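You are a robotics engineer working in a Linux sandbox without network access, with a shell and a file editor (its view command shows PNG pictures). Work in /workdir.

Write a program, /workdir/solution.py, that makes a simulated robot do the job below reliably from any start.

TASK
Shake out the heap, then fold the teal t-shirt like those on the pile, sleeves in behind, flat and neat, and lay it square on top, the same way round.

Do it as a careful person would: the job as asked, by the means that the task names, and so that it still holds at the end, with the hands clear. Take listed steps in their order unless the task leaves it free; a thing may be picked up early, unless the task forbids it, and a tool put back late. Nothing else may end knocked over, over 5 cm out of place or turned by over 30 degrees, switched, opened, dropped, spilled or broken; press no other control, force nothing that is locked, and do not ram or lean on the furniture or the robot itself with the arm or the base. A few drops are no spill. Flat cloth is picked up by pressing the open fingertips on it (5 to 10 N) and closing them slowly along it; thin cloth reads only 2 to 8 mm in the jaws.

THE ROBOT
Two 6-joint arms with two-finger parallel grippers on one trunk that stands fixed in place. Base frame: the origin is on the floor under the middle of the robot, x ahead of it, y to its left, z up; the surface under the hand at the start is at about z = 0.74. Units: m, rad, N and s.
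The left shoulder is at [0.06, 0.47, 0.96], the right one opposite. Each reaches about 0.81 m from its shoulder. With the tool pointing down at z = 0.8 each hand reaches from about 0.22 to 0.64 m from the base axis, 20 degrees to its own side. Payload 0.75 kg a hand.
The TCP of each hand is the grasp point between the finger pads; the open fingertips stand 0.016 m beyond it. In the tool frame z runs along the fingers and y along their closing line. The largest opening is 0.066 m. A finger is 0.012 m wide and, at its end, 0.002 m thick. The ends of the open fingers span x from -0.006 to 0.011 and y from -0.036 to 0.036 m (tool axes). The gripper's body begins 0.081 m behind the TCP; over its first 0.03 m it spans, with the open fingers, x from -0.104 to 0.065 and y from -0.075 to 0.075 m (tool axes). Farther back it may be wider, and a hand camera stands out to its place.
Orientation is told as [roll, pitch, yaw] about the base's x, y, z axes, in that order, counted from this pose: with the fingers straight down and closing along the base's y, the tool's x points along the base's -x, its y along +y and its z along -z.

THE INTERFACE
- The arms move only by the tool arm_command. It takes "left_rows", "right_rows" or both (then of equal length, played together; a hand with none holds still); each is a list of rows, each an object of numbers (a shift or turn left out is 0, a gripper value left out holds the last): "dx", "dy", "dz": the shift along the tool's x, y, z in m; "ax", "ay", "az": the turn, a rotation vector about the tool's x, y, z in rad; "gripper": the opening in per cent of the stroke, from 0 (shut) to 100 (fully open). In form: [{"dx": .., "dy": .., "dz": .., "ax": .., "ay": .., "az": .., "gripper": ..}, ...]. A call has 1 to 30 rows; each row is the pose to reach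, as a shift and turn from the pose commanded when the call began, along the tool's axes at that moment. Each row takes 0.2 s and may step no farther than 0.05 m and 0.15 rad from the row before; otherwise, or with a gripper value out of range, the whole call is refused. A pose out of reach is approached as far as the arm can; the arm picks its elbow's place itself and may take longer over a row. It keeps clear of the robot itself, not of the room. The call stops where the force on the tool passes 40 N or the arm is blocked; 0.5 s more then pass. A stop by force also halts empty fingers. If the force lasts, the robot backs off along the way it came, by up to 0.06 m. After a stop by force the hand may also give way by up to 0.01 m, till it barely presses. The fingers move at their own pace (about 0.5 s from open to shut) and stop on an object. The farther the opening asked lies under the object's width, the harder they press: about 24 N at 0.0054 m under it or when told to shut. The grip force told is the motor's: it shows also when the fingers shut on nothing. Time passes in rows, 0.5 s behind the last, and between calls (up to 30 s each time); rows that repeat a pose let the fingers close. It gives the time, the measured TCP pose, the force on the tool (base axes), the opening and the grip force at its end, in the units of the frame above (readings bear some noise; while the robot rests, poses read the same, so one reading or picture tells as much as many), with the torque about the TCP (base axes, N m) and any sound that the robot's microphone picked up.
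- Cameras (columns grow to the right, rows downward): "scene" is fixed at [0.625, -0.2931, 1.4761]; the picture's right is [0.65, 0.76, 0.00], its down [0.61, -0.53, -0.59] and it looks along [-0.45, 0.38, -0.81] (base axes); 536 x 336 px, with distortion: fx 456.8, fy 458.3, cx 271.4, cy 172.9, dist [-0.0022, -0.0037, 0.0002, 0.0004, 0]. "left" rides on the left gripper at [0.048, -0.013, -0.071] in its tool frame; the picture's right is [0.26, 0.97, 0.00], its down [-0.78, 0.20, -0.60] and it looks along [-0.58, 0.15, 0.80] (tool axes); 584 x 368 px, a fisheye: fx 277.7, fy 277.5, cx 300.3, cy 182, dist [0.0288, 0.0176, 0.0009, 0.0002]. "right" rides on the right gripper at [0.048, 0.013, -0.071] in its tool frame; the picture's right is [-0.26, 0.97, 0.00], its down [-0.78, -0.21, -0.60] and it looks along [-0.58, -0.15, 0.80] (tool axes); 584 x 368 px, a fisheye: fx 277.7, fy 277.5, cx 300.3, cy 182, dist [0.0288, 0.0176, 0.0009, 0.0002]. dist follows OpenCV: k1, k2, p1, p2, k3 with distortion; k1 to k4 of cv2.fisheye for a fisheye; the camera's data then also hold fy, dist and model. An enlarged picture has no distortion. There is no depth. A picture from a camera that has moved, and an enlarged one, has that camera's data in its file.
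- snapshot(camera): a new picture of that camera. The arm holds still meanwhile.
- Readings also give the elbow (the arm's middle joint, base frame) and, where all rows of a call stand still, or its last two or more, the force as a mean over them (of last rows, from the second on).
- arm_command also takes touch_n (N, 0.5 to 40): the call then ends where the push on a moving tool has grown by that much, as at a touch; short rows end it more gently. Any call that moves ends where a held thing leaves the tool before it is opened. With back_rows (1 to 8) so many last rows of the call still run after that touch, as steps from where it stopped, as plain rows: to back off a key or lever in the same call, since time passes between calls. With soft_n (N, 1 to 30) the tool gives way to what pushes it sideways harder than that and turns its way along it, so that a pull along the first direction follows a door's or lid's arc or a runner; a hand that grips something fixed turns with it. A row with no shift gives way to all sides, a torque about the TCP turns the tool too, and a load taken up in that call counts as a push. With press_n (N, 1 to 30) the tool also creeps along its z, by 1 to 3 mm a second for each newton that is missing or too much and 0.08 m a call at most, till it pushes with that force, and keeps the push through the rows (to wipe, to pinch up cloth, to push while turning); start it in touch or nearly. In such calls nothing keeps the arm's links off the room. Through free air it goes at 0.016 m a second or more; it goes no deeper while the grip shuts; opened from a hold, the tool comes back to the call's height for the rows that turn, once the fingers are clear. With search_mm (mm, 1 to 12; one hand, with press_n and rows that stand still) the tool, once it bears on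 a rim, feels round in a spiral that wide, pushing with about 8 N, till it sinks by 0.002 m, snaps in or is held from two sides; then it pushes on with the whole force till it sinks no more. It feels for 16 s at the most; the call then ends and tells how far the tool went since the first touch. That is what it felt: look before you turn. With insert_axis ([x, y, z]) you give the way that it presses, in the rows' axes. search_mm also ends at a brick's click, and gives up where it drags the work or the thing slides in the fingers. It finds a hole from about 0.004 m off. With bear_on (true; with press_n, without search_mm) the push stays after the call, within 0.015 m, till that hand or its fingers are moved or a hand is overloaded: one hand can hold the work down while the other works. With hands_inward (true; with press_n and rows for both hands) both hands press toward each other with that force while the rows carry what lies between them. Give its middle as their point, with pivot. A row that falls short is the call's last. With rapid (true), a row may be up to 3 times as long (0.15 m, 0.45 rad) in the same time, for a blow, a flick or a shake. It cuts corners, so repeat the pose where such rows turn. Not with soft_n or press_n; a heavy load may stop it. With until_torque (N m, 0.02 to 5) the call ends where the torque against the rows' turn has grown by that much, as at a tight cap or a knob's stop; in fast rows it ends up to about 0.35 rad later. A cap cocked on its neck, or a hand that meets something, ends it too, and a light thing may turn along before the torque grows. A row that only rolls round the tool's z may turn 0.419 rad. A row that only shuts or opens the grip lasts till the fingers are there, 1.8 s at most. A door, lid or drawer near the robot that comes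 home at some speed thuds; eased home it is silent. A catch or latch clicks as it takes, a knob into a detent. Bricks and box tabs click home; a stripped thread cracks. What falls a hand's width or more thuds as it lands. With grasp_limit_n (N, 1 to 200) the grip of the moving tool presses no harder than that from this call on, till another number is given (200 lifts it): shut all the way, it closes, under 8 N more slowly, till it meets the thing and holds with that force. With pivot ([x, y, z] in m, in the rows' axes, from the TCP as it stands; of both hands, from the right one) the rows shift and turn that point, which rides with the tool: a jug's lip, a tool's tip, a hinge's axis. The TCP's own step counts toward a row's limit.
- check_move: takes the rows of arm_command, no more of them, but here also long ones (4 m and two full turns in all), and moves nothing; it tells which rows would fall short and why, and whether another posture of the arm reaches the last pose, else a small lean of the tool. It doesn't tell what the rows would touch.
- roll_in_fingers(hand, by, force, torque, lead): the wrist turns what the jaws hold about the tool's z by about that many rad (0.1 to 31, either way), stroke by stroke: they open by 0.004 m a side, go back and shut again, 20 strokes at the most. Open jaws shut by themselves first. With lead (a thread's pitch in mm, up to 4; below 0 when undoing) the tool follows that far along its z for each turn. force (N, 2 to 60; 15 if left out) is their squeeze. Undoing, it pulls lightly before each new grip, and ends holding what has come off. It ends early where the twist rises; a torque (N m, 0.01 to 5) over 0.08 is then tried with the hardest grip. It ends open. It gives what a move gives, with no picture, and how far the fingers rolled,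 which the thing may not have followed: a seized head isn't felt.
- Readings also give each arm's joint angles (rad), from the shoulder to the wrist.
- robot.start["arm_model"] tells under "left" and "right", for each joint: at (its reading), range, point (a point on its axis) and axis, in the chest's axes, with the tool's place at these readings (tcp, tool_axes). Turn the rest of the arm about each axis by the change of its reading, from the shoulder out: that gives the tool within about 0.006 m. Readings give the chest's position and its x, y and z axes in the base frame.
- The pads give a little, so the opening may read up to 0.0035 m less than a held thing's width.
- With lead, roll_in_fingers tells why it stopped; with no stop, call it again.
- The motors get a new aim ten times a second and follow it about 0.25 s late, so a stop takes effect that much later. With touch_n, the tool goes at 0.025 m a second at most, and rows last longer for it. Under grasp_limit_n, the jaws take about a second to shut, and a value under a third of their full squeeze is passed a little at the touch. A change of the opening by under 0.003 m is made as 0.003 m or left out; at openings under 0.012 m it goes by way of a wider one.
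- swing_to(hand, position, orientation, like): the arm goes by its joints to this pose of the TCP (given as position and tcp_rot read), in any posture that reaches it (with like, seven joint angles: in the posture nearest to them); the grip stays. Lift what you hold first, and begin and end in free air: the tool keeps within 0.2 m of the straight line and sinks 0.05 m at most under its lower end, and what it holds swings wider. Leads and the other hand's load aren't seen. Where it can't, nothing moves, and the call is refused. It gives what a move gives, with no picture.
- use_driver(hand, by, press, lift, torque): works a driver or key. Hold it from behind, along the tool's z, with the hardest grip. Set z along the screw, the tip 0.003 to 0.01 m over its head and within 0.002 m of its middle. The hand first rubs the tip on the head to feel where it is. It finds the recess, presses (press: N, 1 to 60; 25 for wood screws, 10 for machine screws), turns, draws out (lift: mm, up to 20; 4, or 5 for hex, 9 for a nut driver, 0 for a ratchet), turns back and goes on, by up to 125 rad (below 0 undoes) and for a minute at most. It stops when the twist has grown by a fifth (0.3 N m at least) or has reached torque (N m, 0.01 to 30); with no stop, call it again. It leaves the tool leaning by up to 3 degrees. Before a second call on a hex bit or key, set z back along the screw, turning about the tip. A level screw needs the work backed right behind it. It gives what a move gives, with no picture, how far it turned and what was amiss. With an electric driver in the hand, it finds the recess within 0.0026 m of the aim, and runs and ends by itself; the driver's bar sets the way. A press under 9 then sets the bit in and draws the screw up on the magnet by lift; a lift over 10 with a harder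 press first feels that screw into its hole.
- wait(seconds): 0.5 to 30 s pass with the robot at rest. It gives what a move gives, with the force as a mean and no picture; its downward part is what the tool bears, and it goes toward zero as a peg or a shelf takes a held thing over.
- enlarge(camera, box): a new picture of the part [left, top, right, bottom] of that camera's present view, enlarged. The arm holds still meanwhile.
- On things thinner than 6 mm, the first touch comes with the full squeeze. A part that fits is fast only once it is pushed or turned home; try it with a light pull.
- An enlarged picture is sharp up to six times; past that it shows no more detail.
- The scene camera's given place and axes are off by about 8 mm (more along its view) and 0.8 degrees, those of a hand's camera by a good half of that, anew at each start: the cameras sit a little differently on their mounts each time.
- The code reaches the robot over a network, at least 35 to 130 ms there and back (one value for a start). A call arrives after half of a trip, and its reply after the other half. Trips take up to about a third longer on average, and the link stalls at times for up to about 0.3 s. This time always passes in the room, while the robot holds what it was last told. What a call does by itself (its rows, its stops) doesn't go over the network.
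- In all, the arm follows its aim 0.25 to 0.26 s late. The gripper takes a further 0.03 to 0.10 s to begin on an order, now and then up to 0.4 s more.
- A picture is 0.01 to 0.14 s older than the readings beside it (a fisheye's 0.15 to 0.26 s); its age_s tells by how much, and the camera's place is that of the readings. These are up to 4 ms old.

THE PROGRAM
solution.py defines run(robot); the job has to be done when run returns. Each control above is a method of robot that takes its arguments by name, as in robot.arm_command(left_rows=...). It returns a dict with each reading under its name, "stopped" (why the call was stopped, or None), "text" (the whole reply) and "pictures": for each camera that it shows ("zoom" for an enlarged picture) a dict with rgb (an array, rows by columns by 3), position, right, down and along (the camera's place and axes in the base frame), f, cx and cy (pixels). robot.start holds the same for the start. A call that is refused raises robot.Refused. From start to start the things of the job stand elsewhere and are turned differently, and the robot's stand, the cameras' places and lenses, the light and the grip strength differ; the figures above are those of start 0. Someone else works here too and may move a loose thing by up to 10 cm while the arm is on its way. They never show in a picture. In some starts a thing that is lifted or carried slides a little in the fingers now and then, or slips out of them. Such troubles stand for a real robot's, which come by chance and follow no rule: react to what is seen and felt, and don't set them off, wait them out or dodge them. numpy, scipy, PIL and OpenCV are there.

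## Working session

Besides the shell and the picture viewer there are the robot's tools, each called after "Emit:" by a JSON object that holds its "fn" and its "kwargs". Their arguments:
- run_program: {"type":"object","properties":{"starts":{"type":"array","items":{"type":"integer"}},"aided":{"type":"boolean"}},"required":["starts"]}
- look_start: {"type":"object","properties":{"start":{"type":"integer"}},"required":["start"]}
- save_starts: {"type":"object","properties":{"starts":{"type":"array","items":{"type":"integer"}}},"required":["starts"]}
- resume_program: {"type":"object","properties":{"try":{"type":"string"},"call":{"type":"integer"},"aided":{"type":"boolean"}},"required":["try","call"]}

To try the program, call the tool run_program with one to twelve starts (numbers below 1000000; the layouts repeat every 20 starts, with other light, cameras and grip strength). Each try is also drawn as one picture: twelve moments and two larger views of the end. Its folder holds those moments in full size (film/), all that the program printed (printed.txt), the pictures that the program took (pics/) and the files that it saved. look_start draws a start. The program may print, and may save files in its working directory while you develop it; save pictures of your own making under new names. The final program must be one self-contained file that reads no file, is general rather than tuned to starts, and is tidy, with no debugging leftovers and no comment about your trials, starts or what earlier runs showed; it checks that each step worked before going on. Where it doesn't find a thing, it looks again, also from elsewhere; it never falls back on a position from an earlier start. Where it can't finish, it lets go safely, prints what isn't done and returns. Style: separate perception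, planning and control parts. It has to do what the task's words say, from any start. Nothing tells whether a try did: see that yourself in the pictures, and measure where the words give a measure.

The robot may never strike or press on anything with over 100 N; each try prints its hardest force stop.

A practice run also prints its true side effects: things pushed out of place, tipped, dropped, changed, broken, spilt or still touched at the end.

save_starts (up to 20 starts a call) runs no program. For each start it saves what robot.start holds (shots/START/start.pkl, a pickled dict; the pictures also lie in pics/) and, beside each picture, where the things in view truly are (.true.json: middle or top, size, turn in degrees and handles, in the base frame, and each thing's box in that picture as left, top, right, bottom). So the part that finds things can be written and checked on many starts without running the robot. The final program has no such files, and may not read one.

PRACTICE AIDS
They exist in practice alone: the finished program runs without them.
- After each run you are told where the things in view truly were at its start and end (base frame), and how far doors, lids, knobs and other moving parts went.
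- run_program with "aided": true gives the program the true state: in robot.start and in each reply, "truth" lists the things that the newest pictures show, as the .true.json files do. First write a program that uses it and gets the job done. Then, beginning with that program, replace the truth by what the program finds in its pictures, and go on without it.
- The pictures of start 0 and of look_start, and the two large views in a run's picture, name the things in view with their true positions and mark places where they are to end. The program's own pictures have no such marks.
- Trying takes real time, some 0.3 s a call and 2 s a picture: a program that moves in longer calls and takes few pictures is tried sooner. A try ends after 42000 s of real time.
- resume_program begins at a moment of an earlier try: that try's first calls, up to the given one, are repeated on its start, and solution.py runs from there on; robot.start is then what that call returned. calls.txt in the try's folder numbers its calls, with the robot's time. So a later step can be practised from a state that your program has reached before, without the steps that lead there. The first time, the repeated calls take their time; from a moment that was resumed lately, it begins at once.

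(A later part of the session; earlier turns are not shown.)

```bash
cd /workdir && cat src/45_hands.py
```

```text
class Eyes:
    """Takes the pictures and keeps track of the pile."""

    POSTURES = np.array([
        [0.70, 0.32, 0.86, 0.10, 1.87, 0.66], [0.23, -0.34, 1.33, 0.37, 1.85, 1.88],
        [0.72, 0.50, 1.16, -0.44, 1.21, 2.50], [0.48, 0.62, 1.00, 0.69, 1.43, -0.11],
        [0.95, 0.30, 1.50, -0.46, 0.90, -0.78], [0.57, 0.27, 1.32, 0.00, 1.30, -2.31],
        [0.34, -0.09, 1.80, -0.38, 0.92, -2.00], [0.10, 0.00, 1.40, 0.00, 1.60, -0.60]])
    OVERLOOK = {"left": np.array([0.475, -0.158, 0.866, 0.736, 1.536, 2.192]),
                "right": np.array([0.672, -0.209, 0.859, 0.451, 1.609, 2.305])}

    def __init__(self, body):
        self.body, self.clear, self.pile = body, {}, None

    def calibrate(self):
        """Finds how the arms and their cameras truly stand, from views of the table."""
        body, views = self.body, []
        body.travel({hand: parked(hand) for hand in HANDS})
        for hand in HANDS:
            own = []
            for joints in [self.OVERLOOK[hand], *self.POSTURES]:
                body.travel({hand: LINKAGE[hand].forward(joints)}, rest=3)
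                own.append(body.picture(hand))
            body.travel({hand: parked(hand)})
            self.clear[hand] = clear_of_fingers(own)
            for view in own:
                view.clear = self.clear[hand]
            views += own
        errors, agreeing = calibrate(views)
        for hand, arm in body.arms.items():
            arm.offsets, arm.mount = errors[hand]
            arm.goal = arm.pose()
        return agreeing

    def overlook(self, swing=0.0):
        """Both hands rise for a view of the whole table; the pile is found anew if it lies free."""
        self.body.travel({hand: LINKAGE[hand].forward(self.OVERLOOK[hand] + [swing, 0, 0, 0, 0, 0]) for hand in HANDS},
                         {hand: STROKE for hand in HANDS}, rest=2)
        views = [self.body.picture(hand) for hand in HANDS]
        for view in views:
            view.clear = self.clear[view.hand]
        self.pile = find_pile(views, self.pile) or self.pile
        return views

    def close_up(self, views, outline, height, pile=None):
        """Enlarged views of what lies within the outline, and the cloth that they show."""
        low, high = outline.min(0) - 0.025, outline.max(0) + 0.025
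        corners = np.array([above((x, y), height) for x in (low[0], high[0]) for y in (low[1], high[1])])
        enlarged = [self.body.picture(view.hand, view.box_around(corners)) for view in views]
        for close, wide in zip(enlarged, views):
            close.share_clear(wide)
        return enlarged, find_cloth(enlarged, Grid((low[0], high[0]), (low[1], high[1]), 0.001), height, pile)

    def look(self, height=0.004):
        """Close views of the shirt and the cloth in them; looks from elsewhere if it doesn't show."""
        for swing in (0.0, 0.25, -0.25):
            views = self.overlook(swing)
            rough = self.pile and find_cloth(views, TABLE, height, self.pile)
            if rough:
                views, cloth = self.close_up(views, rough.outline, height, self.pile)
                if cloth:
                    return views, cloth
        raise Trouble("the shirt or the pile is not to be seen")


class Hands:
    """Handles cloth."""

    SQUEEZE, PRESS = 25, 8.0  # N
    OPENING = 0.033  # before a pinch
    EMPTY, THIN, LAYERS = 0.0007, 0.0052, 0.0043  # jaw widths: on nothing, at most on one tip, at least on a folded side

    def __init__(self, body):
        self.body = body

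    def empty(self, hands):
        return [hand for hand in hands if self.body.arms[hand].width < self.EMPTY]

    def check_held(self, hands):
        if self.empty(hands):
            raise Trouble("the cloth is not in the fingers")

    def touch_down(self, grips, thickness):
        """Lowers the fingertips at their (point, axes) till each bears on the cloth with some newtons."""
        gives = {hand: LINKAGE[hand].give(point) for hand, (point, _) in grips.items()}
        heights = {hand: thickness - 5 * give for hand, give in gives.items()}
        for _ in range(4):
            self.body.move({hand: [(above(grips[hand][0], height), grips[hand][1])] for hand, height in heights.items()}, 0.15)
            missing = {hand: self.PRESS - self.body.arms[hand].force[2] for hand in heights}
            heights = {hand: height - min(0.001 + missing[hand] * gives[hand], 0.009)
                       for hand, height in heights.items() if missing[hand] > 3.5}
            if not heights:
                return

    def pinch(self, grips, middle, thickness=0.003):
        """Presses the open fingertips on the cloth and shuts them slowly; a hand that misses tries again, wider."""
        for wider in (0.0, 0.01, 0.017):
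            self.body.travel({hand: (above(point, 0.06), axes) for hand, (point, axes) in grips.items()},
                             {hand: self.OPENING + wider for hand in grips})
            self.touch_down(grips, thickness)
            self.body.grip(grips, 0.0, grasp_limit_n=self.SQUEEZE)
            grips = {hand: (grips[hand][0] + 0.005 * unit(middle - grips[hand][0]), grips[hand][1])
                     for hand in self.empty(grips)}
            if not grips:
                return
        raise Trouble("the cloth could not be pinched")

    def open_on_table(self, hands):
        """Undoes a pinch: the fingertips open along the table and smooth out the pleat."""
        poses = {hand: self.body.arms[hand].goal for hand in hands}
        self.body.play_gripping({hand: [(tip - 0.0011 * UP * (row % 2), axes) for row in range(1, 5)]
                                 for hand, (tip, axes) in poses.items()}, np.linspace(0.01, self.OPENING + 0.003, 4))
        self.body.move({hand: [(above(tip, 0.08), axes)] for hand, (tip, axes) in poses.items()})

    def set_down(self, grips):
        self.touch_down(grips, 0.002)
        self.open_on_table(grips)

    def shake(self, hands, stroke, times):
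        poses = {}
        for hand in hands:
            tip, axes = self.body.arms[hand].goal
            poses[hand] = [(tip - UP * drop, LINKAGE[hand].lean_to_reach(tip - UP * drop, axes))
                           for drop in [stroke, stroke, 0, 0] * times]
        self.body.play(poses, rapid=True)

    def stretch(self, most):
        """Draws the hands apart till the cloth between them is taut; gives their distance."""
        arms = self.body.arms
        apart = unit((arms["left"].goal[0] - arms["right"].goal[0]) * [1, 1, 0])
        self.body.play({hand: [(arm.goal[0] + 0.008 * OUTER[hand] * apart, arm.goal[1])] * 2
                        for hand, arm in arms.items()})
        self.body.send({hand: [row_between(arm.command, (arm.command[0] + OUTER[hand] * apart * way, arm.command[1]))
                               for way in np.linspace(0, most / 2, 5)[1:]] for hand, arm in arms.items()}, touch_n=4)
        for arm in arms.values():
            arm.guess_command()
        self.check_held(HANDS)
        return float(np.linalg.norm(arms["left"].tip() - arms["right"].tip()))

    def take_tip(self, points, middle):
        """The right hand pinches the first of the points where the cloth is thin, else the last."""
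        for point in points:
            self.pinch({"right": (point, pinch_pose("right", point, outward("right", point))[1])}, middle, 0.005)
            if self.body.arms["right"].width < self.THIN or point is points[-1]:
                return
            self.open_on_table(["right"])

    def hang_out(self):
        """The right hand lifts what it holds, shakes it and draws it out long; gives where it lets go."""
        def pose(x, y, height):
            return above((x, y), height), tool_axes(outward("right", (x, y)))

        start, end = self.body.arms["right"].goal[0][:2], np.array([0.42, -0.505])
        self.body.move({"right": [pose(*(start + [0.42, -0.1]) / 2, 0.3), pose(0.42, -0.1, 0.66)]}, 0.4)
        self.shake(["right"], 0.1, 2)
        self.check_held(["right"])
        self.body.move({"right": [pose(0.42, 0.0, 0.56), pose(0.42, -0.28, 0.23), pose(0.42, -0.5, 0.025)]}, 0.3)
        self.set_down({"right": (end, pose(*end, 0)[1])})
        return end

    def take(self, lay, middle):
        self.pinch({hand: (point, lay.grips[hand][1]) for hand, point in lay.points.items()}, middle)

    def lay_out(self, lay):
        """Both hands lift what they hold, stretch and shake it and lay it out."""
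        def follow(waypoints, speed, rest=0):
            self.body.move({hand: [poses[hand] for poses in waypoints] for hand in HANDS}, speed, rest=rest)

        lay.span = min(lay.span, 0.42 if lay.hold == "ends" else 0.23)
        follow(lay.lift(), 0.35, rest=1)
        lay.span = self.stretch(0.14 if lay.hold == "ends" else 0.08) - 0.005
        self.shake(HANDS, 0.07, 1 if lay.hold == "hem" else 2)
        follow(lay.descent(), 0.3)
        self.check_held(HANDS)
        self.set_down(lay.landing())

    def lead(self, strokes, middle):
        self.pinch({stroke.hand: (stroke.start, stroke.axes[0]) for stroke in strokes}, middle)
        self.body.move({stroke.hand: stroke.over() for stroke in strokes}, 0.15, rest=1)
        self.check_held([stroke.hand for stroke in strokes])

    def pull(self, strokes, middle):
        self.lead(strokes, middle)
        self.set_down({stroke.hand: (stroke.end, stroke.axes[1]) for stroke in strokes})

    def roll(self, stroke, middle):
        hand = stroke.hand
        self.lead([stroke], middle)
        self.body.move({hand: stroke.off()}, 0.08, {hand: 0.025})
        self.body.travel({hand: (above((0.4, 0.3 * OUTER[hand]), 0.21), tool_axes(0.0))})

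    def halve(self, halving, middle):
        self.body.travel({hand: path[0] for hand, path in halving.approach().items()})
        self.pinch(halving.grips(), middle, 0.011)
        self.body.move(halving.up(), 0.15, rest=1)
        self.body.move(halving.over(), 0.15, rest=1)
        self.check_held(HANDS)
        self.body.move(halving.off(), 0.08, {hand: 0.025 for hand in HANDS})
        self.body.travel({hand: path[0] for hand, path in halving.away().items()})

    def clamp(self, carry):
        """Slides the lower fingers under the folded shirt's sides and shuts the jaws; tells if all layers are in."""
        wide, arms = carry.OPENING, self.body.arms
        self.body.travel({hand: carry.jaws(hand, 0.045, 0.07, wide) for hand in HANDS}, {hand: wide for hand in HANDS})
        beside = {hand: carry.jaws(hand, 0.045, 0.0, wide) for hand in HANDS}
        self.touch_down({hand: (tip[:2], axes) for hand, (tip, axes) in beside.items()}, 0.018)
        levels = {hand: arms[hand].goal[0][2] - tip[2] + LINKAGE[hand].give(tip[:2]) * max(0, arms[hand].force[2] - 3.5)
                  for hand, (tip, _) in beside.items()}
        self.body.move({hand: [carry.jaws(hand, short, levels[hand], wide) for short in (0.043, 0.018)] for hand in HANDS}, 0.1)
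        widths = [0.045, 0.036, 0.028, 0.02, 0.012, 0.0]
        self.body.play_gripping({hand: carry.closing(hand, levels[hand], widths) for hand in HANDS}, widths)
        return min(arm.width for arm in arms.values()) > self.LAYERS

    def unclamp(self):
        self.body.move({hand: withdrawal(*arm.goal) for hand, arm in self.body.arms.items()}, 0.08,
                       {hand: 0.035 for hand in HANDS})

    def carry(self, carry):
        self.body.move(carry.lift(), 0.15)
        self.body.move(carry.across(), 0.15, rest=3)
        self.check_held(HANDS)
        self.body.move(carry.descent(), 0.1, rest=1)
        self.unclamp()

    def push(self, push):
        self.body.travel({"left": push.poses((0.0, 0.12))[0]}, {"left": push.OPENING})
        self.body.move({"left": push.poses((0.0, 0.04), (0.0, 0.009))}, 0.12)
        self.body.move({"left": push.poses((1.0, 0.009))}, 0.05, rest=1)
        tip, axes = self.body.arms["left"].goal
        self.body.move({"left": [(tip - run * axes[:, 2], axes) for run in (0.05, 0.14)]})

    def let_go(self):
        """Lowers whatever is held to the table, opens the fingers and lifts them clear."""
        arms = self.body.arms
        for arm in arms.values():
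            arm.guess_command()
        holding = [hand for hand, arm in arms.items() if self.EMPTY < arm.width < 0.02 and arm.tip()[2] > TABLE_Z + 0.12]
        if holding:
            middle = np.mean([arms[hand].tip() for hand in holding], 0)
            shift = above((0.45, -0.12), 0.1) - middle
            with contextlib.suppress(Trouble):
                if len(holding) == 1:
                    self.body.travel({hand: parked(hand) for hand in HANDS if hand not in holding})
                self.body.move({hand: [(arms[hand].tip() + shift, None)] for hand in holding})
        with contextlib.suppress(Trouble):
            self.body.grip(HANDS, 0.04)
            self.body.bend_elbows()
            self.body.move({hand: [(arm.tip() + 0.08 * UP, None)] for hand, arm in arms.items()})
```

```bash
cd /workdir && cat src/10_kin.py src/40_control.py
```

```text
import contextlib

import cv2
import numpy as np
from scipy import ndimage
from scipy.optimize import least_squares
from scipy.spatial.transform import Rotation

TABLE_Z = 0.74
HANDS = ("left", "right")


class Trouble(Exception):
    """A step did not work out."""


# ======================================================================================
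# Geometry and kinematics
# ======================================================================================

TOOL_DOWN = np.diag([-1.0, 1.0, -1.0])
TIP = 0.016  # the fingertips stand this far beyond the TCP
UP = np.array([0.0, 0.0, 1.0])


def unit(v):
    v = np.asarray(v, float)
    return v / max(np.linalg.norm(v), 1e-12)


def heading(v):
    return float(np.arctan2(v[1], v[0]))


def direction(angle):
    return np.array([np.cos(angle), np.sin(angle)])


def normal(v):
    """The plane vector v turned a quarter turn to the left."""
    return np.array([-v[1], v[0]])


def wrap(angle, period=2 * np.pi):
    return (angle + period / 2) % period - period / 2


def above(xy, height):
    return np.array([xy[0], xy[1], TABLE_Z + height])


def rot_y(a):
    c, s = np.cos(a), np.sin(a)
    return np.array([[c, 0, s], [0, 1, 0], [-s, 0, c]])


def rot_z(a):
    c, s = np.cos(a), np.sin(a)
    return np.array([[c, -s, 0], [s, c, 0], [0, 0, 1]])


def rot_about(vector):
    return cv2.Rodrigues(np.asarray(vector, float))[0]


def rot_vector(matrix):
    return Rotation.from_matrix(matrix).as_rotvec()


def tool_axes(yaw, lean=0.0):
    """Fingers down, leaning toward the heading yaw, closing level and across it."""
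    return rot_z(yaw) @ rot_y(-lean) @ TOOL_DOWN


class Linkage:
    """Kinematics of one arm. A pose is the place of the fingertips and the tool axes."""

    UPPER, CRANK, FOREARM, HAND = 0.3, 0.06, 0.3, 0.1997 + TIP
    JOINTS = [0, 1, 3, 4, 5, 6]  # the readings that belong to real joints
    LOW = np.array([-2.9, -1.7, 0.5, -2.6, 0.12, -2.95])
    HIGH = np.array([2.9, 1.19, 3.0, 2.6, 2.08, 2.95])

    def __init__(self, hand):
        self.sense = -1.0 if hand == "left" else 1.0
        self.shoulder = np.array([0.06, -0.47 * self.sense, 0.96])

    def frames(self, q):
        """Elbow, wrist, fingertips and tool axes at the joint angles q."""
        upper = rot_z(self.sense * q[0]) @ rot_y(q[1])
        elbow = self.shoulder + upper @ [self.CRANK, 0, self.UPPER]
        fore = upper @ rot_y(q[2])
        wrist = elbow + fore[:, 2] * self.FOREARM
        axes = fore @ rot_z(self.sense * q[3]) @ rot_y(q[4]) @ rot_z(self.sense * q[5])
        return elbow, wrist, wrist + axes[:, 2] * self.HAND, axes

    def forward(self, q):
        return self.frames(q)[2:]

    def inverse(self, position, axes):
        w = position - axes[:, 2] * self.HAND - self.shoulder
        upper, crank = np.hypot(self.UPPER, self.CRANK), np.arctan2(self.CRANK, self.UPPER)
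        cosine = (w @ w - upper ** 2 - self.FOREARM ** 2) / (2 * upper * self.FOREARM)
        bend = np.arccos(np.clip(cosine, -1, 1))
        rise = np.arctan2(np.hypot(w[0], w[1]), w[2]) - np.arctan2(
            self.FOREARM * np.sin(bend), upper + self.FOREARM * np.cos(bend))
        yaw = heading(w)
        m = (rot_z(yaw) @ rot_y(rise + bend)).T @ axes
        return np.array([self.sense * yaw, rise - crank, bend + crank,
                         self.sense * np.arctan2(m[1, 2], m[0, 2]),
                         np.arccos(np.clip(m[2, 2], -1, 1)),
                         self.sense * np.arctan2(m[2, 1], -m[2, 0])])

    def reaches(self, position, axes):
        q = self.inverse(position, axes)
        return bool(np.all(q > self.LOW) and np.all(q < self.HIGH))

    def lean_to_reach(self, position, axes):
        """The tool axes, leaned away from the shoulder just as far as the position needs."""
        least_bend = self.LOW[2] + np.interp(position[2] - TABLE_Z, [0.1, 0.3], [0.0, 0.35])

        def stretched(candidate):
            q = self.inverse(position, candidate)
            return q[2] < least_bend or q[1] > self.HIGH[1] or q[4] > self.HIGH[4]

        if not stretched(axes):
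            return axes
        outward = unit(position - self.shoulder)
        turn = unit(np.cross(axes[:, 2], outward)) * np.arccos(axes[:, 2] @ outward)
        low, high = 0.0, next((share for share in np.arange(0.1, 0.95, 0.1)
                               if not stretched(rot_about(turn * share) @ axes)), 0.7)
        for _ in range(8):
            middle = (low + high) / 2
            low, high = (middle, high) if stretched(rot_about(turn * middle) @ axes) else (low, middle)
        return rot_about(turn * high) @ axes

    def give(self, point):
        """How far the fingertips at this point of the table yield to each newton from below."""
        return 0.0042 * float(np.sum((point - self.shoulder[:2]) ** 2))

    def sag(self, q):
        """How far the soft shoulder and elbow yield to the weight of the arm."""
        elbow, wrist, tip, _ = self.frames(q)
        outward = np.append(direction(self.sense * q[0]), 0)
        levers = np.array([(self.shoulder + elbow) / 2, (elbow + wrist) / 2,
                           wrist + 0.417 * (tip - wrist)]) @ outward
        weights = np.array([7.8, 5.9, 7.4])
        at_shoulder = weights @ (levers - self.shoulder @ outward)
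        at_elbow = weights[1:] @ (levers[1:] - elbow @ outward)
        return np.array([0, 0.0034 * at_shoulder, 0.0022 * at_elbow, 0, 0, 0])


LINKAGE = {hand: Linkage(hand) for hand in HANDS}


# ======================================================================================
# Control
# ======================================================================================

FRICTION_LAG = np.array([0.0034, 0.0107, 0.0075, 0.002, 0.001, 0.006])
STROKE = 0.066


class Arm:
    """What is known of one arm: its calibration, its readings and its last command."""

    def __init__(self, hand):
        self.hand = hand
        self.linkage = LINKAGE[hand]
        self.offsets = np.zeros(6)  # true joint angles less the readings
        self.mount = np.zeros(6)  # turn and shift of the camera on its mount
        self.lag = np.zeros(6)  # how far the joints trail their aim
        self.joints = self.width = self.force = None
        self.command = None  # the commanded pose, in the terms of the readings
        self.sure = False  # whether the command is known rather than guessed
        self.goal = None  # the true pose that the command stands for

    def read(self, reply):
        self.joints = np.array(reply[self.hand + "_joint angles"])[Linkage.JOINTS]
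        self.width = reply[self.hand + "_width"]
        self.force = np.array(reply[self.hand + "_wrist_force"])

    def pose(self):
        return self.linkage.forward(self.joints + self.offsets)

    def tip(self):
        return self.pose()[0]

    def guess_command(self):
        self.command = self.linkage.forward(self.joints - self.linkage.sag(self.joints) + self.lag)
        self.goal = self.pose()

    def commands_for(self, poses):
        """Commands that take the true fingertips through the poses, allowing for sag and friction."""
        previous, commands = self.linkage.inverse(*self.goal), []
        for pose in poses:
            q = self.linkage.inverse(*pose)
            self.lag = np.clip(self.lag + q - previous, -FRICTION_LAG, FRICTION_LAG)
            previous = q
            commands.append(self.linkage.forward(q - self.offsets - self.linkage.sag(q) + self.lag))
        return commands


def step_between(a, b):
    """Shift of the TCP and turn from the pose a to the pose b, along the axes of a."""
    shift = b[0] - a[0] - TIP * (b[1][:, 2] - a[1][:, 2])
    return a[1].T @ shift, rot_vector(a[1].T @ b[1])


def row_between(a, b):
    return dict(zip(("dx", "dy", "dz", "ax", "ay", "az"), map(float, np.concatenate(step_between(a, b)))))


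def pose_between(a, b, share):
    return a[0] + share * (b[0] - a[0]), a[1] @ rot_about(share * step_between(a, b)[1])


def sample_paths(arms, paths, speed, turn_rate):
    """Poses, one a row, that lead the fingertips of the hands through their waypoints in step.

    A waypoint is (fingertip position, tool axes); axes of None keep those before.
    """
    fine = {}
    for hand, waypoints in paths.items():
        tip, axes = arms[hand].goal
        fine[hand] = [(tip, axes)]
        for next_tip, next_axes in waypoints:
            next_axes = axes if next_axes is None else next_axes
            turn = rot_vector(axes.T @ next_axes)
            for share in np.linspace(0, 1, 13 if len(waypoints) < 6 else 5)[1:]:
                point = tip + share * (next_tip - tip)
                fine[hand].append((point, LINKAGE[hand].lean_to_reach(point, axes @ rot_about(turn * share))))
            tip, axes = np.asarray(next_tip, float), next_axes
    cost = np.max([[max(np.linalg.norm(b[0] - a[0]) / speed,
                        np.linalg.norm(rot_vector(a[1].T @ b[1])) / turn_rate)
                    for a, b in zip(poses, poses[1:])] for poses in fine.values()], axis=0)
    clock = np.append(0, np.cumsum(cost + 1e-9))
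    count = max(1, int(np.ceil(clock[-1] / 0.2)))
    places = np.interp(np.arange(1, count + 1) / count * clock[-1], clock, np.arange(len(clock)))
    spans = np.minimum(places.astype(int), len(clock) - 2)
    return {hand: [pose_between(poses[i], poses[i + 1], place - i) for i, place in zip(spans, places)]
            for hand, poses in fine.items()}


class Body:
    """Moves the hands in true base coordinates."""

    def __init__(self, robot):
        self.robot = robot
        self.arms = {hand: Arm(hand) for hand in HANDS}
        self.read(robot.start)
        for arm in self.arms.values():
            arm.guess_command()

    def read(self, reply):
        for arm in self.arms.values():
            arm.read(reply)

    def send(self, rows, **options):
        """Plays rows; tells whether they ran to their end."""
        try:
            reply = self.robot.arm_command(**{hand + "_rows": r for hand, r in rows.items()}, **options)
        except self.robot.Refused as refusal:
            raise Trouble("a move was refused") from refusal
        self.read(reply)
        whole = not reply["stopped"] and "as far as the arm can" not in reply["text"]
        exact = whole and "press_n" not in options
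        for hand in rows:
            arm = self.arms[hand]
            if not (exact and arm.sure):
                arm.guess_command()
            arm.sure = exact and (arm.sure or arm.tip()[2] > TABLE_Z + 0.015)
        return whole

    def play(self, poses, opening=None, rapid=False):
        """Takes the hands through the poses, one a row; a step too long for a row is split."""
        waiting = {hand: self.arms[hand].commands_for(path) for hand, path in poses.items()}
        longest = np.array([0.049, 0.147]) * (3 if rapid else 1)
        while any(waiting.values()):
            rows = {hand: [] for hand in poses}
            origins = {hand: self.arms[hand].command for hand in poses}
            for _ in range(30):
                if not any(waiting.values()):
                    break
                parts = int(np.ceil(1e-6 + max(
                    np.max(np.linalg.norm(step_between(self.arms[hand].command, queue[0]), axis=1) / longest)
                    for hand, queue in waiting.items())))
                for hand, queue in waiting.items():
                    arm = self.arms[hand]
                    arm.command = queue.pop(0) if parts == 1 else pose_between(arm.command, queue[0], 1 / parts)
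                    rows[hand].append(row_between(origins[hand], arm.command))
            for hand in poses:
                self.arms[hand].goal = poses[hand][-1]
                if opening and hand in opening:
                    rows[hand][0]["gripper"] = 100 * opening[hand] / STROKE
            if not self.send(rows, **({"rapid": True} if rapid else {})):
                raise Trouble("an arm was stopped on its way")

    def move(self, paths, speed=0.2, opening=None, rest=0):
        """Leads the fingertips through waypoints, both hands in step, and rests for some rows."""
        rapid = speed > 0.22
        poses = sample_paths(self.arms, paths, speed, 1.9 if rapid else 0.64)
        self.play({hand: path + [path[-1]] * rest for hand, path in poses.items()}, opening, rapid)

    def travel(self, goals, opening=None, rest=0):
        """Brisk move of empty hands, each by its joints to one pose, never lower than its ends."""
        paths = {}
        for hand, (tip, axes) in goals.items():
            linkage, start = LINKAGE[hand], self.arms[hand].goal
            ends = linkage.inverse(*start), linkage.inverse(tip, linkage.lean_to_reach(tip, axes))
            paths[hand] = [linkage.forward(q) for q in np.linspace(*ends, 9)[1:]]
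            for point, _ in paths[hand]:
                point[2] = max(point[2], min(tip[2], start[0][2]))
        self.move(paths, 0.5, opening, rest)

    def grip(self, hands, width, **options):
        self.send({hand: [{"gripper": 100 * width / STROKE}] for hand in hands}, **options)

    def play_gripping(self, poses, widths):
        """Takes the hands through a few close poses, one a row, each with its own opening."""
        rows = {}
        for hand, path in poses.items():
            arm = self.arms[hand]
            commands = arm.commands_for(path)
            rows[hand] = [dict(row_between(arm.command, command), gripper=100 * width / STROKE)
                          for command, width in zip(commands, widths)]
            arm.command, arm.goal = commands[-1], path[-1]
        self.send(rows)

    def bend_elbows(self):
        """Swings back an arm whose elbow has passed through the straight."""
        for hand, arm in self.arms.items():
            if arm.joints[2] < 0.35:
                tip, axes = parked(hand)
                with contextlib.suppress(self.robot.Refused):
                    self.read(self.robot.swing_to(
                        hand=hand, position=(tip + TIP * UP).tolist(), orientation=[0.0, 0.0, 0.0],
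                        like=np.insert(arm.linkage.inverse(tip, axes), 2, 0.0).tolist()))
                arm.sure = False
                arm.guess_command()

    def picture(self, hand, box=None):
        arm = self.arms[hand]
        if box:
            view = View(hand, arm.joints, self.robot.enlarge(camera=hand, box=box)["pictures"]["zoom"])
        else:
            view = View(hand, arm.joints, self.robot.snapshot(camera=hand)["pictures"][hand])
        view.place(arm.offsets, arm.mount)
        return view
```

```bash
cd /workdir && cat src/20_shirt.py
```

```text
# ======================================================================================
# Perception: the pile and the shirt
# ======================================================================================

TABLE = Grid((0.15, 0.95), (-0.68, 0.56), 0.002)
SIDES = (1, -1)  # left and right of a heading


class Frame:
    """A place on the table with a heading. Its coordinates run ahead and to the left."""

    def __init__(self, origin, angle):
        self.origin, self.angle = np.array(origin, float), float(wrap(angle))
        self.axes = np.array([direction(angle), normal(direction(angle))])

    def world(self, local):
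        return self.origin + np.asarray(local, float) @ self.axes

    def local(self, world):
        return (np.asarray(world, float) - self.origin) @ self.axes.T


class Block(Frame):
    """A folded shirt or a pile of them, heading the way of its collar."""

    def __init__(self, origin, angle, length, width, height=0.0):
        super().__init__(origin, angle)
        self.length, self.width, self.height = length, width, height

    def corners(self, margin=0.0):
        half = np.array([self.length, self.width]) / 2 + margin
        return self.world(half * [[1, 1], [1, -1], [-1, -1], [-1, 1]])

    def clearance(self, points):
        """How far the points lie outside the edges; negative inside."""
        beyond = np.abs(self.local(points)) - np.array([self.length, self.width]) / 2
        return np.linalg.norm(np.maximum(beyond, 0), axis=-1) + np.minimum(beyond.max(-1), 0)


def resample(polyline, step):
    run = np.append(0, np.cumsum(np.linalg.norm(np.diff(polyline, axis=0), axis=1)))
    return np.stack([np.interp(np.arange(0, run[-1], step), run, column) for column in polyline.T], 1)


def teal_cells(views, grid, height):
    """The cells that are teal in every view that sees them, on a level above the table."""
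    teal, seen = np.ones(grid.shape, bool), np.zeros(grid.shape, bool)
    for view in views:
        colours, detail = view.plan(grid, height)
        teal &= is_teal(cv2.GaussianBlur(colours, (0, 0), 1)) | (detail <= 0)
        seen |= detail > 0
    return teal & seen


def regions(grid, cells, smallest=0.008):
    """The connected regions of some size, with their holes filled, the largest first."""
    solid = grid.morph(ndimage.binary_fill_holes(grid.morph(cells, cv2.MORPH_CLOSE, 0.002)), cv2.MORPH_OPEN, 0.005)
    labels, count = ndimage.label(solid)
    found = [labels == label for label in range(1, count + 1)]
    return sorted((region for region in found if grid.area(region) > smallest), key=lambda r: -r.sum())


class Cloth:
    """A region of teal cloth with its outline, which runs anticlockwise, and its print."""

    STEP = 0.002

    def __init__(self, grid, region, teal):
        self.grid, self.region = grid, region
        self.area, self.centre = grid.area(region), grid.xy[region].mean(0)
        rough = ndimage.gaussian_filter1d(grid.outline(region), 0.002 / grid.step, axis=0, mode="wrap")
        if cv2.contourArea(rough.astype(np.float32), oriented=True) < 0:
            rough = rough[::-1]
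        self.outline = resample(np.vstack([rough, rough[:1]]), self.STEP)
        self.depth = grid.step * (ndimage.distance_transform_edt(region) - ndimage.distance_transform_edt(~region))
        self.printed = grid.xy[grid.morph(~teal & (self.depth > 0.006), cv2.MORPH_OPEN, 0.003)]
        self.print_area = len(self.printed) * grid.step ** 2

    def extreme(self, way):
        return self.outline[np.argmax(self.outline @ way)]

    def farthest_from(self, point):
        return self.outline[np.argmax(np.linalg.norm(self.outline - point, axis=1))]

    def edge_grip(self, point, inside=0.013, onward=0.0):
        """A place to pinch just inside the outline, so far on from where it passes nearest to the point."""
        index = np.argmin(np.linalg.norm(self.outline - point, axis=1)) + round(onward / self.STEP)
        return self.inset(self.outline[index % len(self.outline)], inside)

    def fit(self, pattern, start):
        """The frame near the start in which the pattern follows the outline best."""
        values = least_squares(lambda v: self.gaps(Frame(v[:2], v[2]), pattern), [*start.origin, start.angle],
                               loss="cauchy", f_scale=0.008, x_scale=[1, 1, 5], max_nfev=25).x
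        return Frame(values[:2], values[2])

    def gaps(self, frame, points):
        return self.grid.sample(self.depth, frame.world(points))

    def tips(self):
        """The corners that stand out of the outline, the sharpest first."""
        disc = self.grid.disc(0.035).astype(np.float32)
        cover = cv2.filter2D(self.region.astype(np.float32), -1, disc / disc.sum(), borderType=cv2.BORDER_CONSTANT)
        share = self.grid.sample(cover, self.outline)
        found = np.flatnonzero((share == ndimage.minimum_filter1d(share, 41, mode="wrap")) & (share < 0.44))
        return self.outline[found[np.argsort(share[found])]]

    def covers(self, polygon):
        """The share of the polygon that lies under the cloth."""
        within = self.grid.area(self.region & self.grid.fill(polygon))
        return within / cv2.contourArea(polygon.astype(np.float32))

    def inset(self, point, distance):
        """The point moved from the outline into the cloth around it."""
        cells = self.grid.xy[self.region]
        near = cells[np.linalg.norm(cells - point, axis=1) < 0.04]
        return point + distance * unit(near.mean(0) - point)

    def as_block(self, collar_way):
        """The rectangle that the outline follows, heading as near to collar_way as it can."""
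        centre, _, degrees = cv2.minAreaRect(self.outline.astype(np.float32) * 1000)
        angle = heading(collar_way) + wrap(np.radians(degrees) - heading(collar_way), np.pi / 2)
        start = [*np.array(centre) / 1000, angle, *np.ptp(Frame((0, 0), angle).local(self.outline), axis=0)]
        fit = least_squares(lambda v: Block(v[:2], *v[2:]).clearance(self.outline), start,
                            loss="cauchy", f_scale=0.005).x
        peaks = Frame(fit[:2], fit[2]).local(self.outline)[:, 0].max() - fit[3] / 2
        return Block(fit[:2] + direction(fit[2]) * peaks / 2, fit[2], fit[3] + peaks, fit[4])

    def edges(self, frame, start, end):
        """How far to the left of the frame's axis its two edges lie between two places along it."""
        ahead, left = frame.local(self.grid.xy[self.region]).T
        slices = [left[np.abs(ahead - place) < 0.003] for place in np.linspace(start, end, 5)]
        slices = [part for part in slices if len(part)] or [np.zeros(1)]
        return {side: side * float(np.median([np.max(side * part) for part in slices])) for side in SIDES}


def height_of(views, point):
    """The height above the table at which two views agree on the markings about the point."""
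    grid = Grid(point[0] + np.array([-0.05, 0.05]), point[1] + np.array([-0.05, 0.05]), 0.002)
    heights = np.arange(0.0, 0.13, 0.002)
    return float(heights[np.argmax([
        cv2.matchTemplate(*(view.plan(grid, height)[0] for view in views[:2]), cv2.TM_CCOEFF_NORMED)[0, 0]
        for height in heights])])


def find_pile(views, known=None):
    """The pile of folded shirts where it lies free, else None; with known, the one like it."""
    teal = teal_cells(views, TABLE, known.height if known else 0.03)
    found = []
    for region in regions(TABLE, teal, 0.02):
        cloth = Cloth(TABLE, region, teal)
        if cloth.print_area < 0.0008:
            continue
        pile = cloth.as_block(cloth.centre - cloth.printed.mean(0))
        misfit = np.percentile(np.abs(pile.clearance(cloth.outline)), 70)
        if known is None and misfit < 0.01:
            pile.height = height_of(views, cloth.printed.mean(0))
            found.append((misfit, pile))
        elif misfit < 0.01 and max(abs(pile.length - known.length), abs(pile.width - known.width)) < 0.015:
            pile.height = known.height
            found.append((np.linalg.norm(pile.origin - known.origin), pile))
    score, pile = min(found, key=lambda item: item[0], default=(np.inf, None))
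    return pile if score < 0.15 else None


def find_cloth(views, grid, height, pile=None):
    """The largest region of teal cloth, beside the pile if that is given, or None."""
    teal = teal_cells(views, grid, height)
    found = regions(grid, teal & ~grid.fill(pile.corners(0.015)) if pile else teal)
    return Cloth(grid, found[0], teal) if found else None


# The flat shirt, from the middle between the collar's peaks: ahead is where the collar points.
NECKLINE = np.array([[-0.008, 0.0], [-0.007, 0.025], [-0.003, 0.044], [0.0, 0.052], [-0.016, 0.064]])
SHOULDER = np.array([[-0.016, 0.064], [-0.046, 0.132]])
ARMHOLE = np.array([[-0.052, 0.132], [-0.085, 0.128], [-0.122, 0.131], [-0.157, 0.142]])
BACK_COLLAR = np.array([[-0.022, 0.0], [-0.021, 0.025], [-0.017, 0.045]])
FRONT_COLLAR = np.array([[-0.062, 0.0], [-0.058, 0.022], [-0.047, 0.042], [-0.03, 0.055]])
SIDE = np.array([[-0.22, 0.158], [-0.42, 0.155]])
HEM = np.array([[-0.43, 0.0], [-0.43, 0.135]])
CUFF = np.array([[-0.113, 0.234], [-0.191, 0.181]])
SLEEVE = np.vstack([[-0.075, 0.175], CUFF, [-0.175, 0.165]])
CHEST = np.array([-0.16, 0.0])


def on_side(part, side):
    return np.asarray(part) * [1, side]


def both_sides(part, step):
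    return np.vstack([resample(on_side(part, side), step) for side in SIDES])


class Stitching:
    """How much each spot of the cloth looks like a seam, for each way that it may run."""

    WAYS = 12

    def __init__(self, views, cloth):
        self.grid = cloth.grid
        inner = (cloth.depth > 0.003).astype(np.float32)
        rows, columns = self.grid.step * np.mgrid[-22:23, -22:23]
        strength = np.zeros((self.WAYS, *self.grid.shape), np.float32)
        for view in views:
            colours, detail = view.plan(self.grid, 0.005)
            valid = inner * cv2.erode((is_teal(colours) & (detail > 0)).astype(np.uint8), np.ones((5, 5), np.uint8))
            if valid.sum() < 1000:
                continue
            shade = np.log(colours[..., 1:].sum(-1, dtype=np.float32) + 8)
            mean = cv2.GaussianBlur(shade * valid, (0, 0), 2.5) / (cv2.GaussianBlur(valid, (0, 0), 2.5) + 1e-3)
            relief = np.clip(shade - mean, -0.05, 0.05) * valid
            waves = []
            for way in map(direction, np.arange(self.WAYS) * np.pi / self.WAYS):
                along, across = rows * way[0] + columns * way[1], columns * way[0] - rows * way[1]
                kernel = np.exp(-(along / 0.011) ** 2 - (across / 0.006) ** 2 + 2j * np.pi * across / 0.0055)
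                waves.append(np.hypot(*(cv2.filter2D(relief, -1, part) for part in (kernel.real, kernel.imag))))
            strength = np.maximum(strength, waves / np.median(np.array(waves)[:, valid > 0]))
        self.seam = np.array([cv2.dilate(np.clip((s - 3) / 3, 0, 1), self.grid.disc(0.005)) for s in strength])

    def along(self, curves):
        """The share of each curve (its points along the last axis but one) that follows a seam."""
        steps = np.gradient(curves, axis=-2)
        ways = np.round(np.arctan2(steps[..., 1], steps[..., 0]) * self.WAYS / np.pi).astype(int) % self.WAYS
        cells = np.clip(np.round(self.grid.cells(curves)).astype(int), 0, np.array(self.grid.shape) - 1)
        return self.seam[ways, cells[..., 0], cells[..., 1]].mean(-1)


def fit_pattern(pattern, pieces):
    """Lays the pattern on each piece: a function that carries other points along, turns, misfits."""
    model, data = pattern @ [1, 1j], pieces @ [1, 1j]
    middle, middles = model.mean(), data.mean(1, keepdims=True)
    turns = np.exp(1j * np.angle((data - middles) @ np.conj(model - middle)))[:, None]

    def carry(points):
        moved = middles + turns * (points @ [1, 1j] - middle)
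        return np.stack([moved.real, moved.imag], -1)

    return carry, np.angle(turns[:, 0]), np.sqrt(np.mean(np.sum((carry(pattern) - pieces) ** 2, -1), 1))


class Yoke(Frame):
    """The stretch of the outline that looks most like the collar between both shoulders."""

    def __init__(self, cloth, stitching):
        outline, count = cloth.outline, len(cloth.outline)
        half = resample(np.vstack([NECKLINE, SHOULDER[1:]]), cloth.STEP)

        def fit(indices):
            pattern = half[np.abs(indices)] * np.stack([np.ones(len(indices)), np.sign(indices)], 1)
            return fit_pattern(pattern, outline[(np.arange(count)[:, None] + indices) % count])

        carry, angles, misfit = fit(np.arange(-40, 41))
        back, front = (np.mean([stitching.along(carry(resample(on_side(collar, side), 0.004))) for side in SIDES], 0)
                       for collar in (BACK_COLLAR, FRONT_COLLAR))
        terms = {"neck": np.clip(1.5 - misfit / 0.004, -1, 1), "collar": np.maximum(back, front)}
        for side in SIDES:
            carry_side, side_angles, side_misfit = fit(side * np.arange(34, len(half)))
            armhole = resample(on_side(ARMHOLE, side), 0.004)
            terms["armhole", side] = np.max([stitching.along(carry_side(armhole + [0, shift] + np.outer(
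                armhole[:, 0] - armhole[0, 0], [0, slant]))) for shift in (-0.016, -0.008, 0, 0.008)
                for slant in (-0.3, -0.15, 0, 0.15, 0.3)], 0)
            terms["shoulder", side] = -np.clip((wrap(side_angles - angles) / 0.7) ** 2
                                               + (side_misfit / 0.008) ** 2, 0, 0.7)
        scores = sum(terms.values())
        best = int(np.argmax(scores))
        super().__init__(carry(np.zeros((1, 2)))[best, 0], angles[best])
        self.score, self.scores, self.terms = float(scores[best]), scores, {k: v[best] for k, v in terms.items()}
        self.front_collar, self.back_collar = front[best], back[best]
        self.shoulders = [cloth.edge_grip(outline[(best + side * 68) % count]) for side in SIDES]


class Flat(Frame):
    """The flat shirt's pattern laid over the cloth, and how well each of its edges is met."""

    PARTS = {"shoulders": np.vstack([NECKLINE, SHOULDER[1:]]), "sides": SIDE, "hem": HEM}

    def __init__(self, cloth, stitching, headings):
        parts = {name: both_sides(part, 0.01) for name, part in self.PARTS.items()}
        pattern = np.vstack(list(parts.values()))

        def seams(frame):
            return np.mean([max(stitching.along(frame.world(resample(on_side(ARMHOLE, side), 0.004) + [0, shift]))
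                                for shift in (-0.016, -0.008, 0, 0.008, 0.016)) for side in SIDES])

        fits = [cloth.fit(pattern, Frame(cloth.centre + 0.21 * direction(angle), angle)) for angle in headings]
        best = max(fits, key=lambda f: np.mean(1 / (1 + (cloth.gaps(f, pattern) / 0.01) ** 2)) + 0.3 * seams(f))
        super().__init__(best.origin, best.angle)
        self.met = {name: float(np.mean(np.abs(cloth.gaps(best, points)) < 0.015)) for name, points in parts.items()}
        self.seams = float(seams(best))
        corners = [cloth.extreme(self.axes.T @ [-1, side]) for side in SIDES]
        self.hem_width = float(np.linalg.norm(corners[0] - corners[1]))
        self.hem = [corner + self.axes.T @ [0.012, -0.015 * side] for corner, side in zip(corners, SIDES)]
        self.shoulders = [cloth.edge_grip(self.world([-0.04, 0.124 * side])) for side in SIDES]


def follow_side(cloth, frame, side):
    """The flat shirt's frame as its unfolded side now shows it."""
    return cloth.fit(np.vstack([resample(on_side(part, side), 0.01) for part in Flat.PARTS.values()]), frame)


def follow_collar(cloth, frame):
    """The flat shirt's frame, turned about the hem to where the peaks of the collar now lie."""
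    ahead, left = frame.local(cloth.outline).T
    middle = np.mean([cloth.outline[np.argmax(np.where(np.abs(left - 0.052 * side) < 0.022, ahead, -1))]
                      for side in SIDES], 0)
    if np.linalg.norm(middle - frame.origin) > 0.025:
        return frame
    return Frame(middle, heading(middle - frame.world(HEM[0])))


class Shirt:
    """What one look tells of the unfolded shirt; laid_to is where its collar was laid to point, if it was."""

    def __init__(self, views, cloth, laid_to=None):
        stitching = Stitching(views, cloth)
        as_laid = laid_to is not None and cloth.area > 0.092
        self.cloth, self.yoke = cloth, Yoke(cloth, stitching)
        self.flat = Flat(cloth, stitching, [laid_to] if as_laid else np.arange(12) * np.pi / 6)
        self.lies_flat = as_laid or (cloth.area > 0.105 and self.flat.met["sides"] > 0.7 and self.flat.seams > 0.3)
        self.shows_hem = self.lies_flat and 0.19 < self.flat.hem_width < 0.33
        self.shows_yoke = cloth.area > 0.055 and self.yoke.score > 1.75
        self.frame = self.flat if self.lies_flat else self.yoke
        on_chest = np.sum(np.linalg.norm(cloth.printed - self.frame.world(CHEST), axis=1) < 0.07)
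        self.face_up = on_chest * cloth.grid.step ** 2 > 0.0012 or (
            not self.lies_flat and self.yoke.front_collar > self.yoke.back_collar)

    def hem_is_straight(self):
        return self.shows_hem and self.flat.hem_width > 0.255 and min(self.flat.met["hem"], self.flat.met["sides"]) > 0.85

    def is_smooth(self, edges=0.85, shoulders=0.7):
        """Whether it lies face down with its collar out, its edges in place and no sleeve on its back."""
        met, yoke = self.flat.met, self.yoke
        flipped = any(self.sleeve_out(side) < 0.03 and yoke.terms["armhole", side] < 0.4 for side in SIDES)
        return (self.shows_hem and not self.face_up and self.flat.hem_width > 0.245 and not flipped
                and self.shows_yoke and np.linalg.norm(yoke.origin - self.flat.origin) < 0.035
                and min(met["sides"], met["hem"]) > edges and met["shoulders"] > shoulders)

    def sleeve_out(self, side):
        """The share of the sleeve's place that it fills."""
        return self.cloth.covers(self.flat.world(on_side(SLEEVE, side)))


class Packet(Block):
    """The folded shirt as it shows from above."""

    def __init__(self, cloth, collar_way):
        block = cloth.as_block(collar_way)
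        super().__init__(block.origin, block.angle, block.length, block.width)
        self.cloth = cloth
        self.fill = cloth.area / (self.length * self.width)
        self.sticks_out = float(self.clearance(cloth.outline).max())
        self.print_offset = abs(self.local(cloth.printed.mean(0))[1]) if cloth.print_area > 0.001 else np.inf

    def overhang(self, pile):
        """How far its edges lie from those of the pile, at the most."""
        return float(np.abs(pile.local(self.corners()) - pile.local(pile.corners())).max())
```

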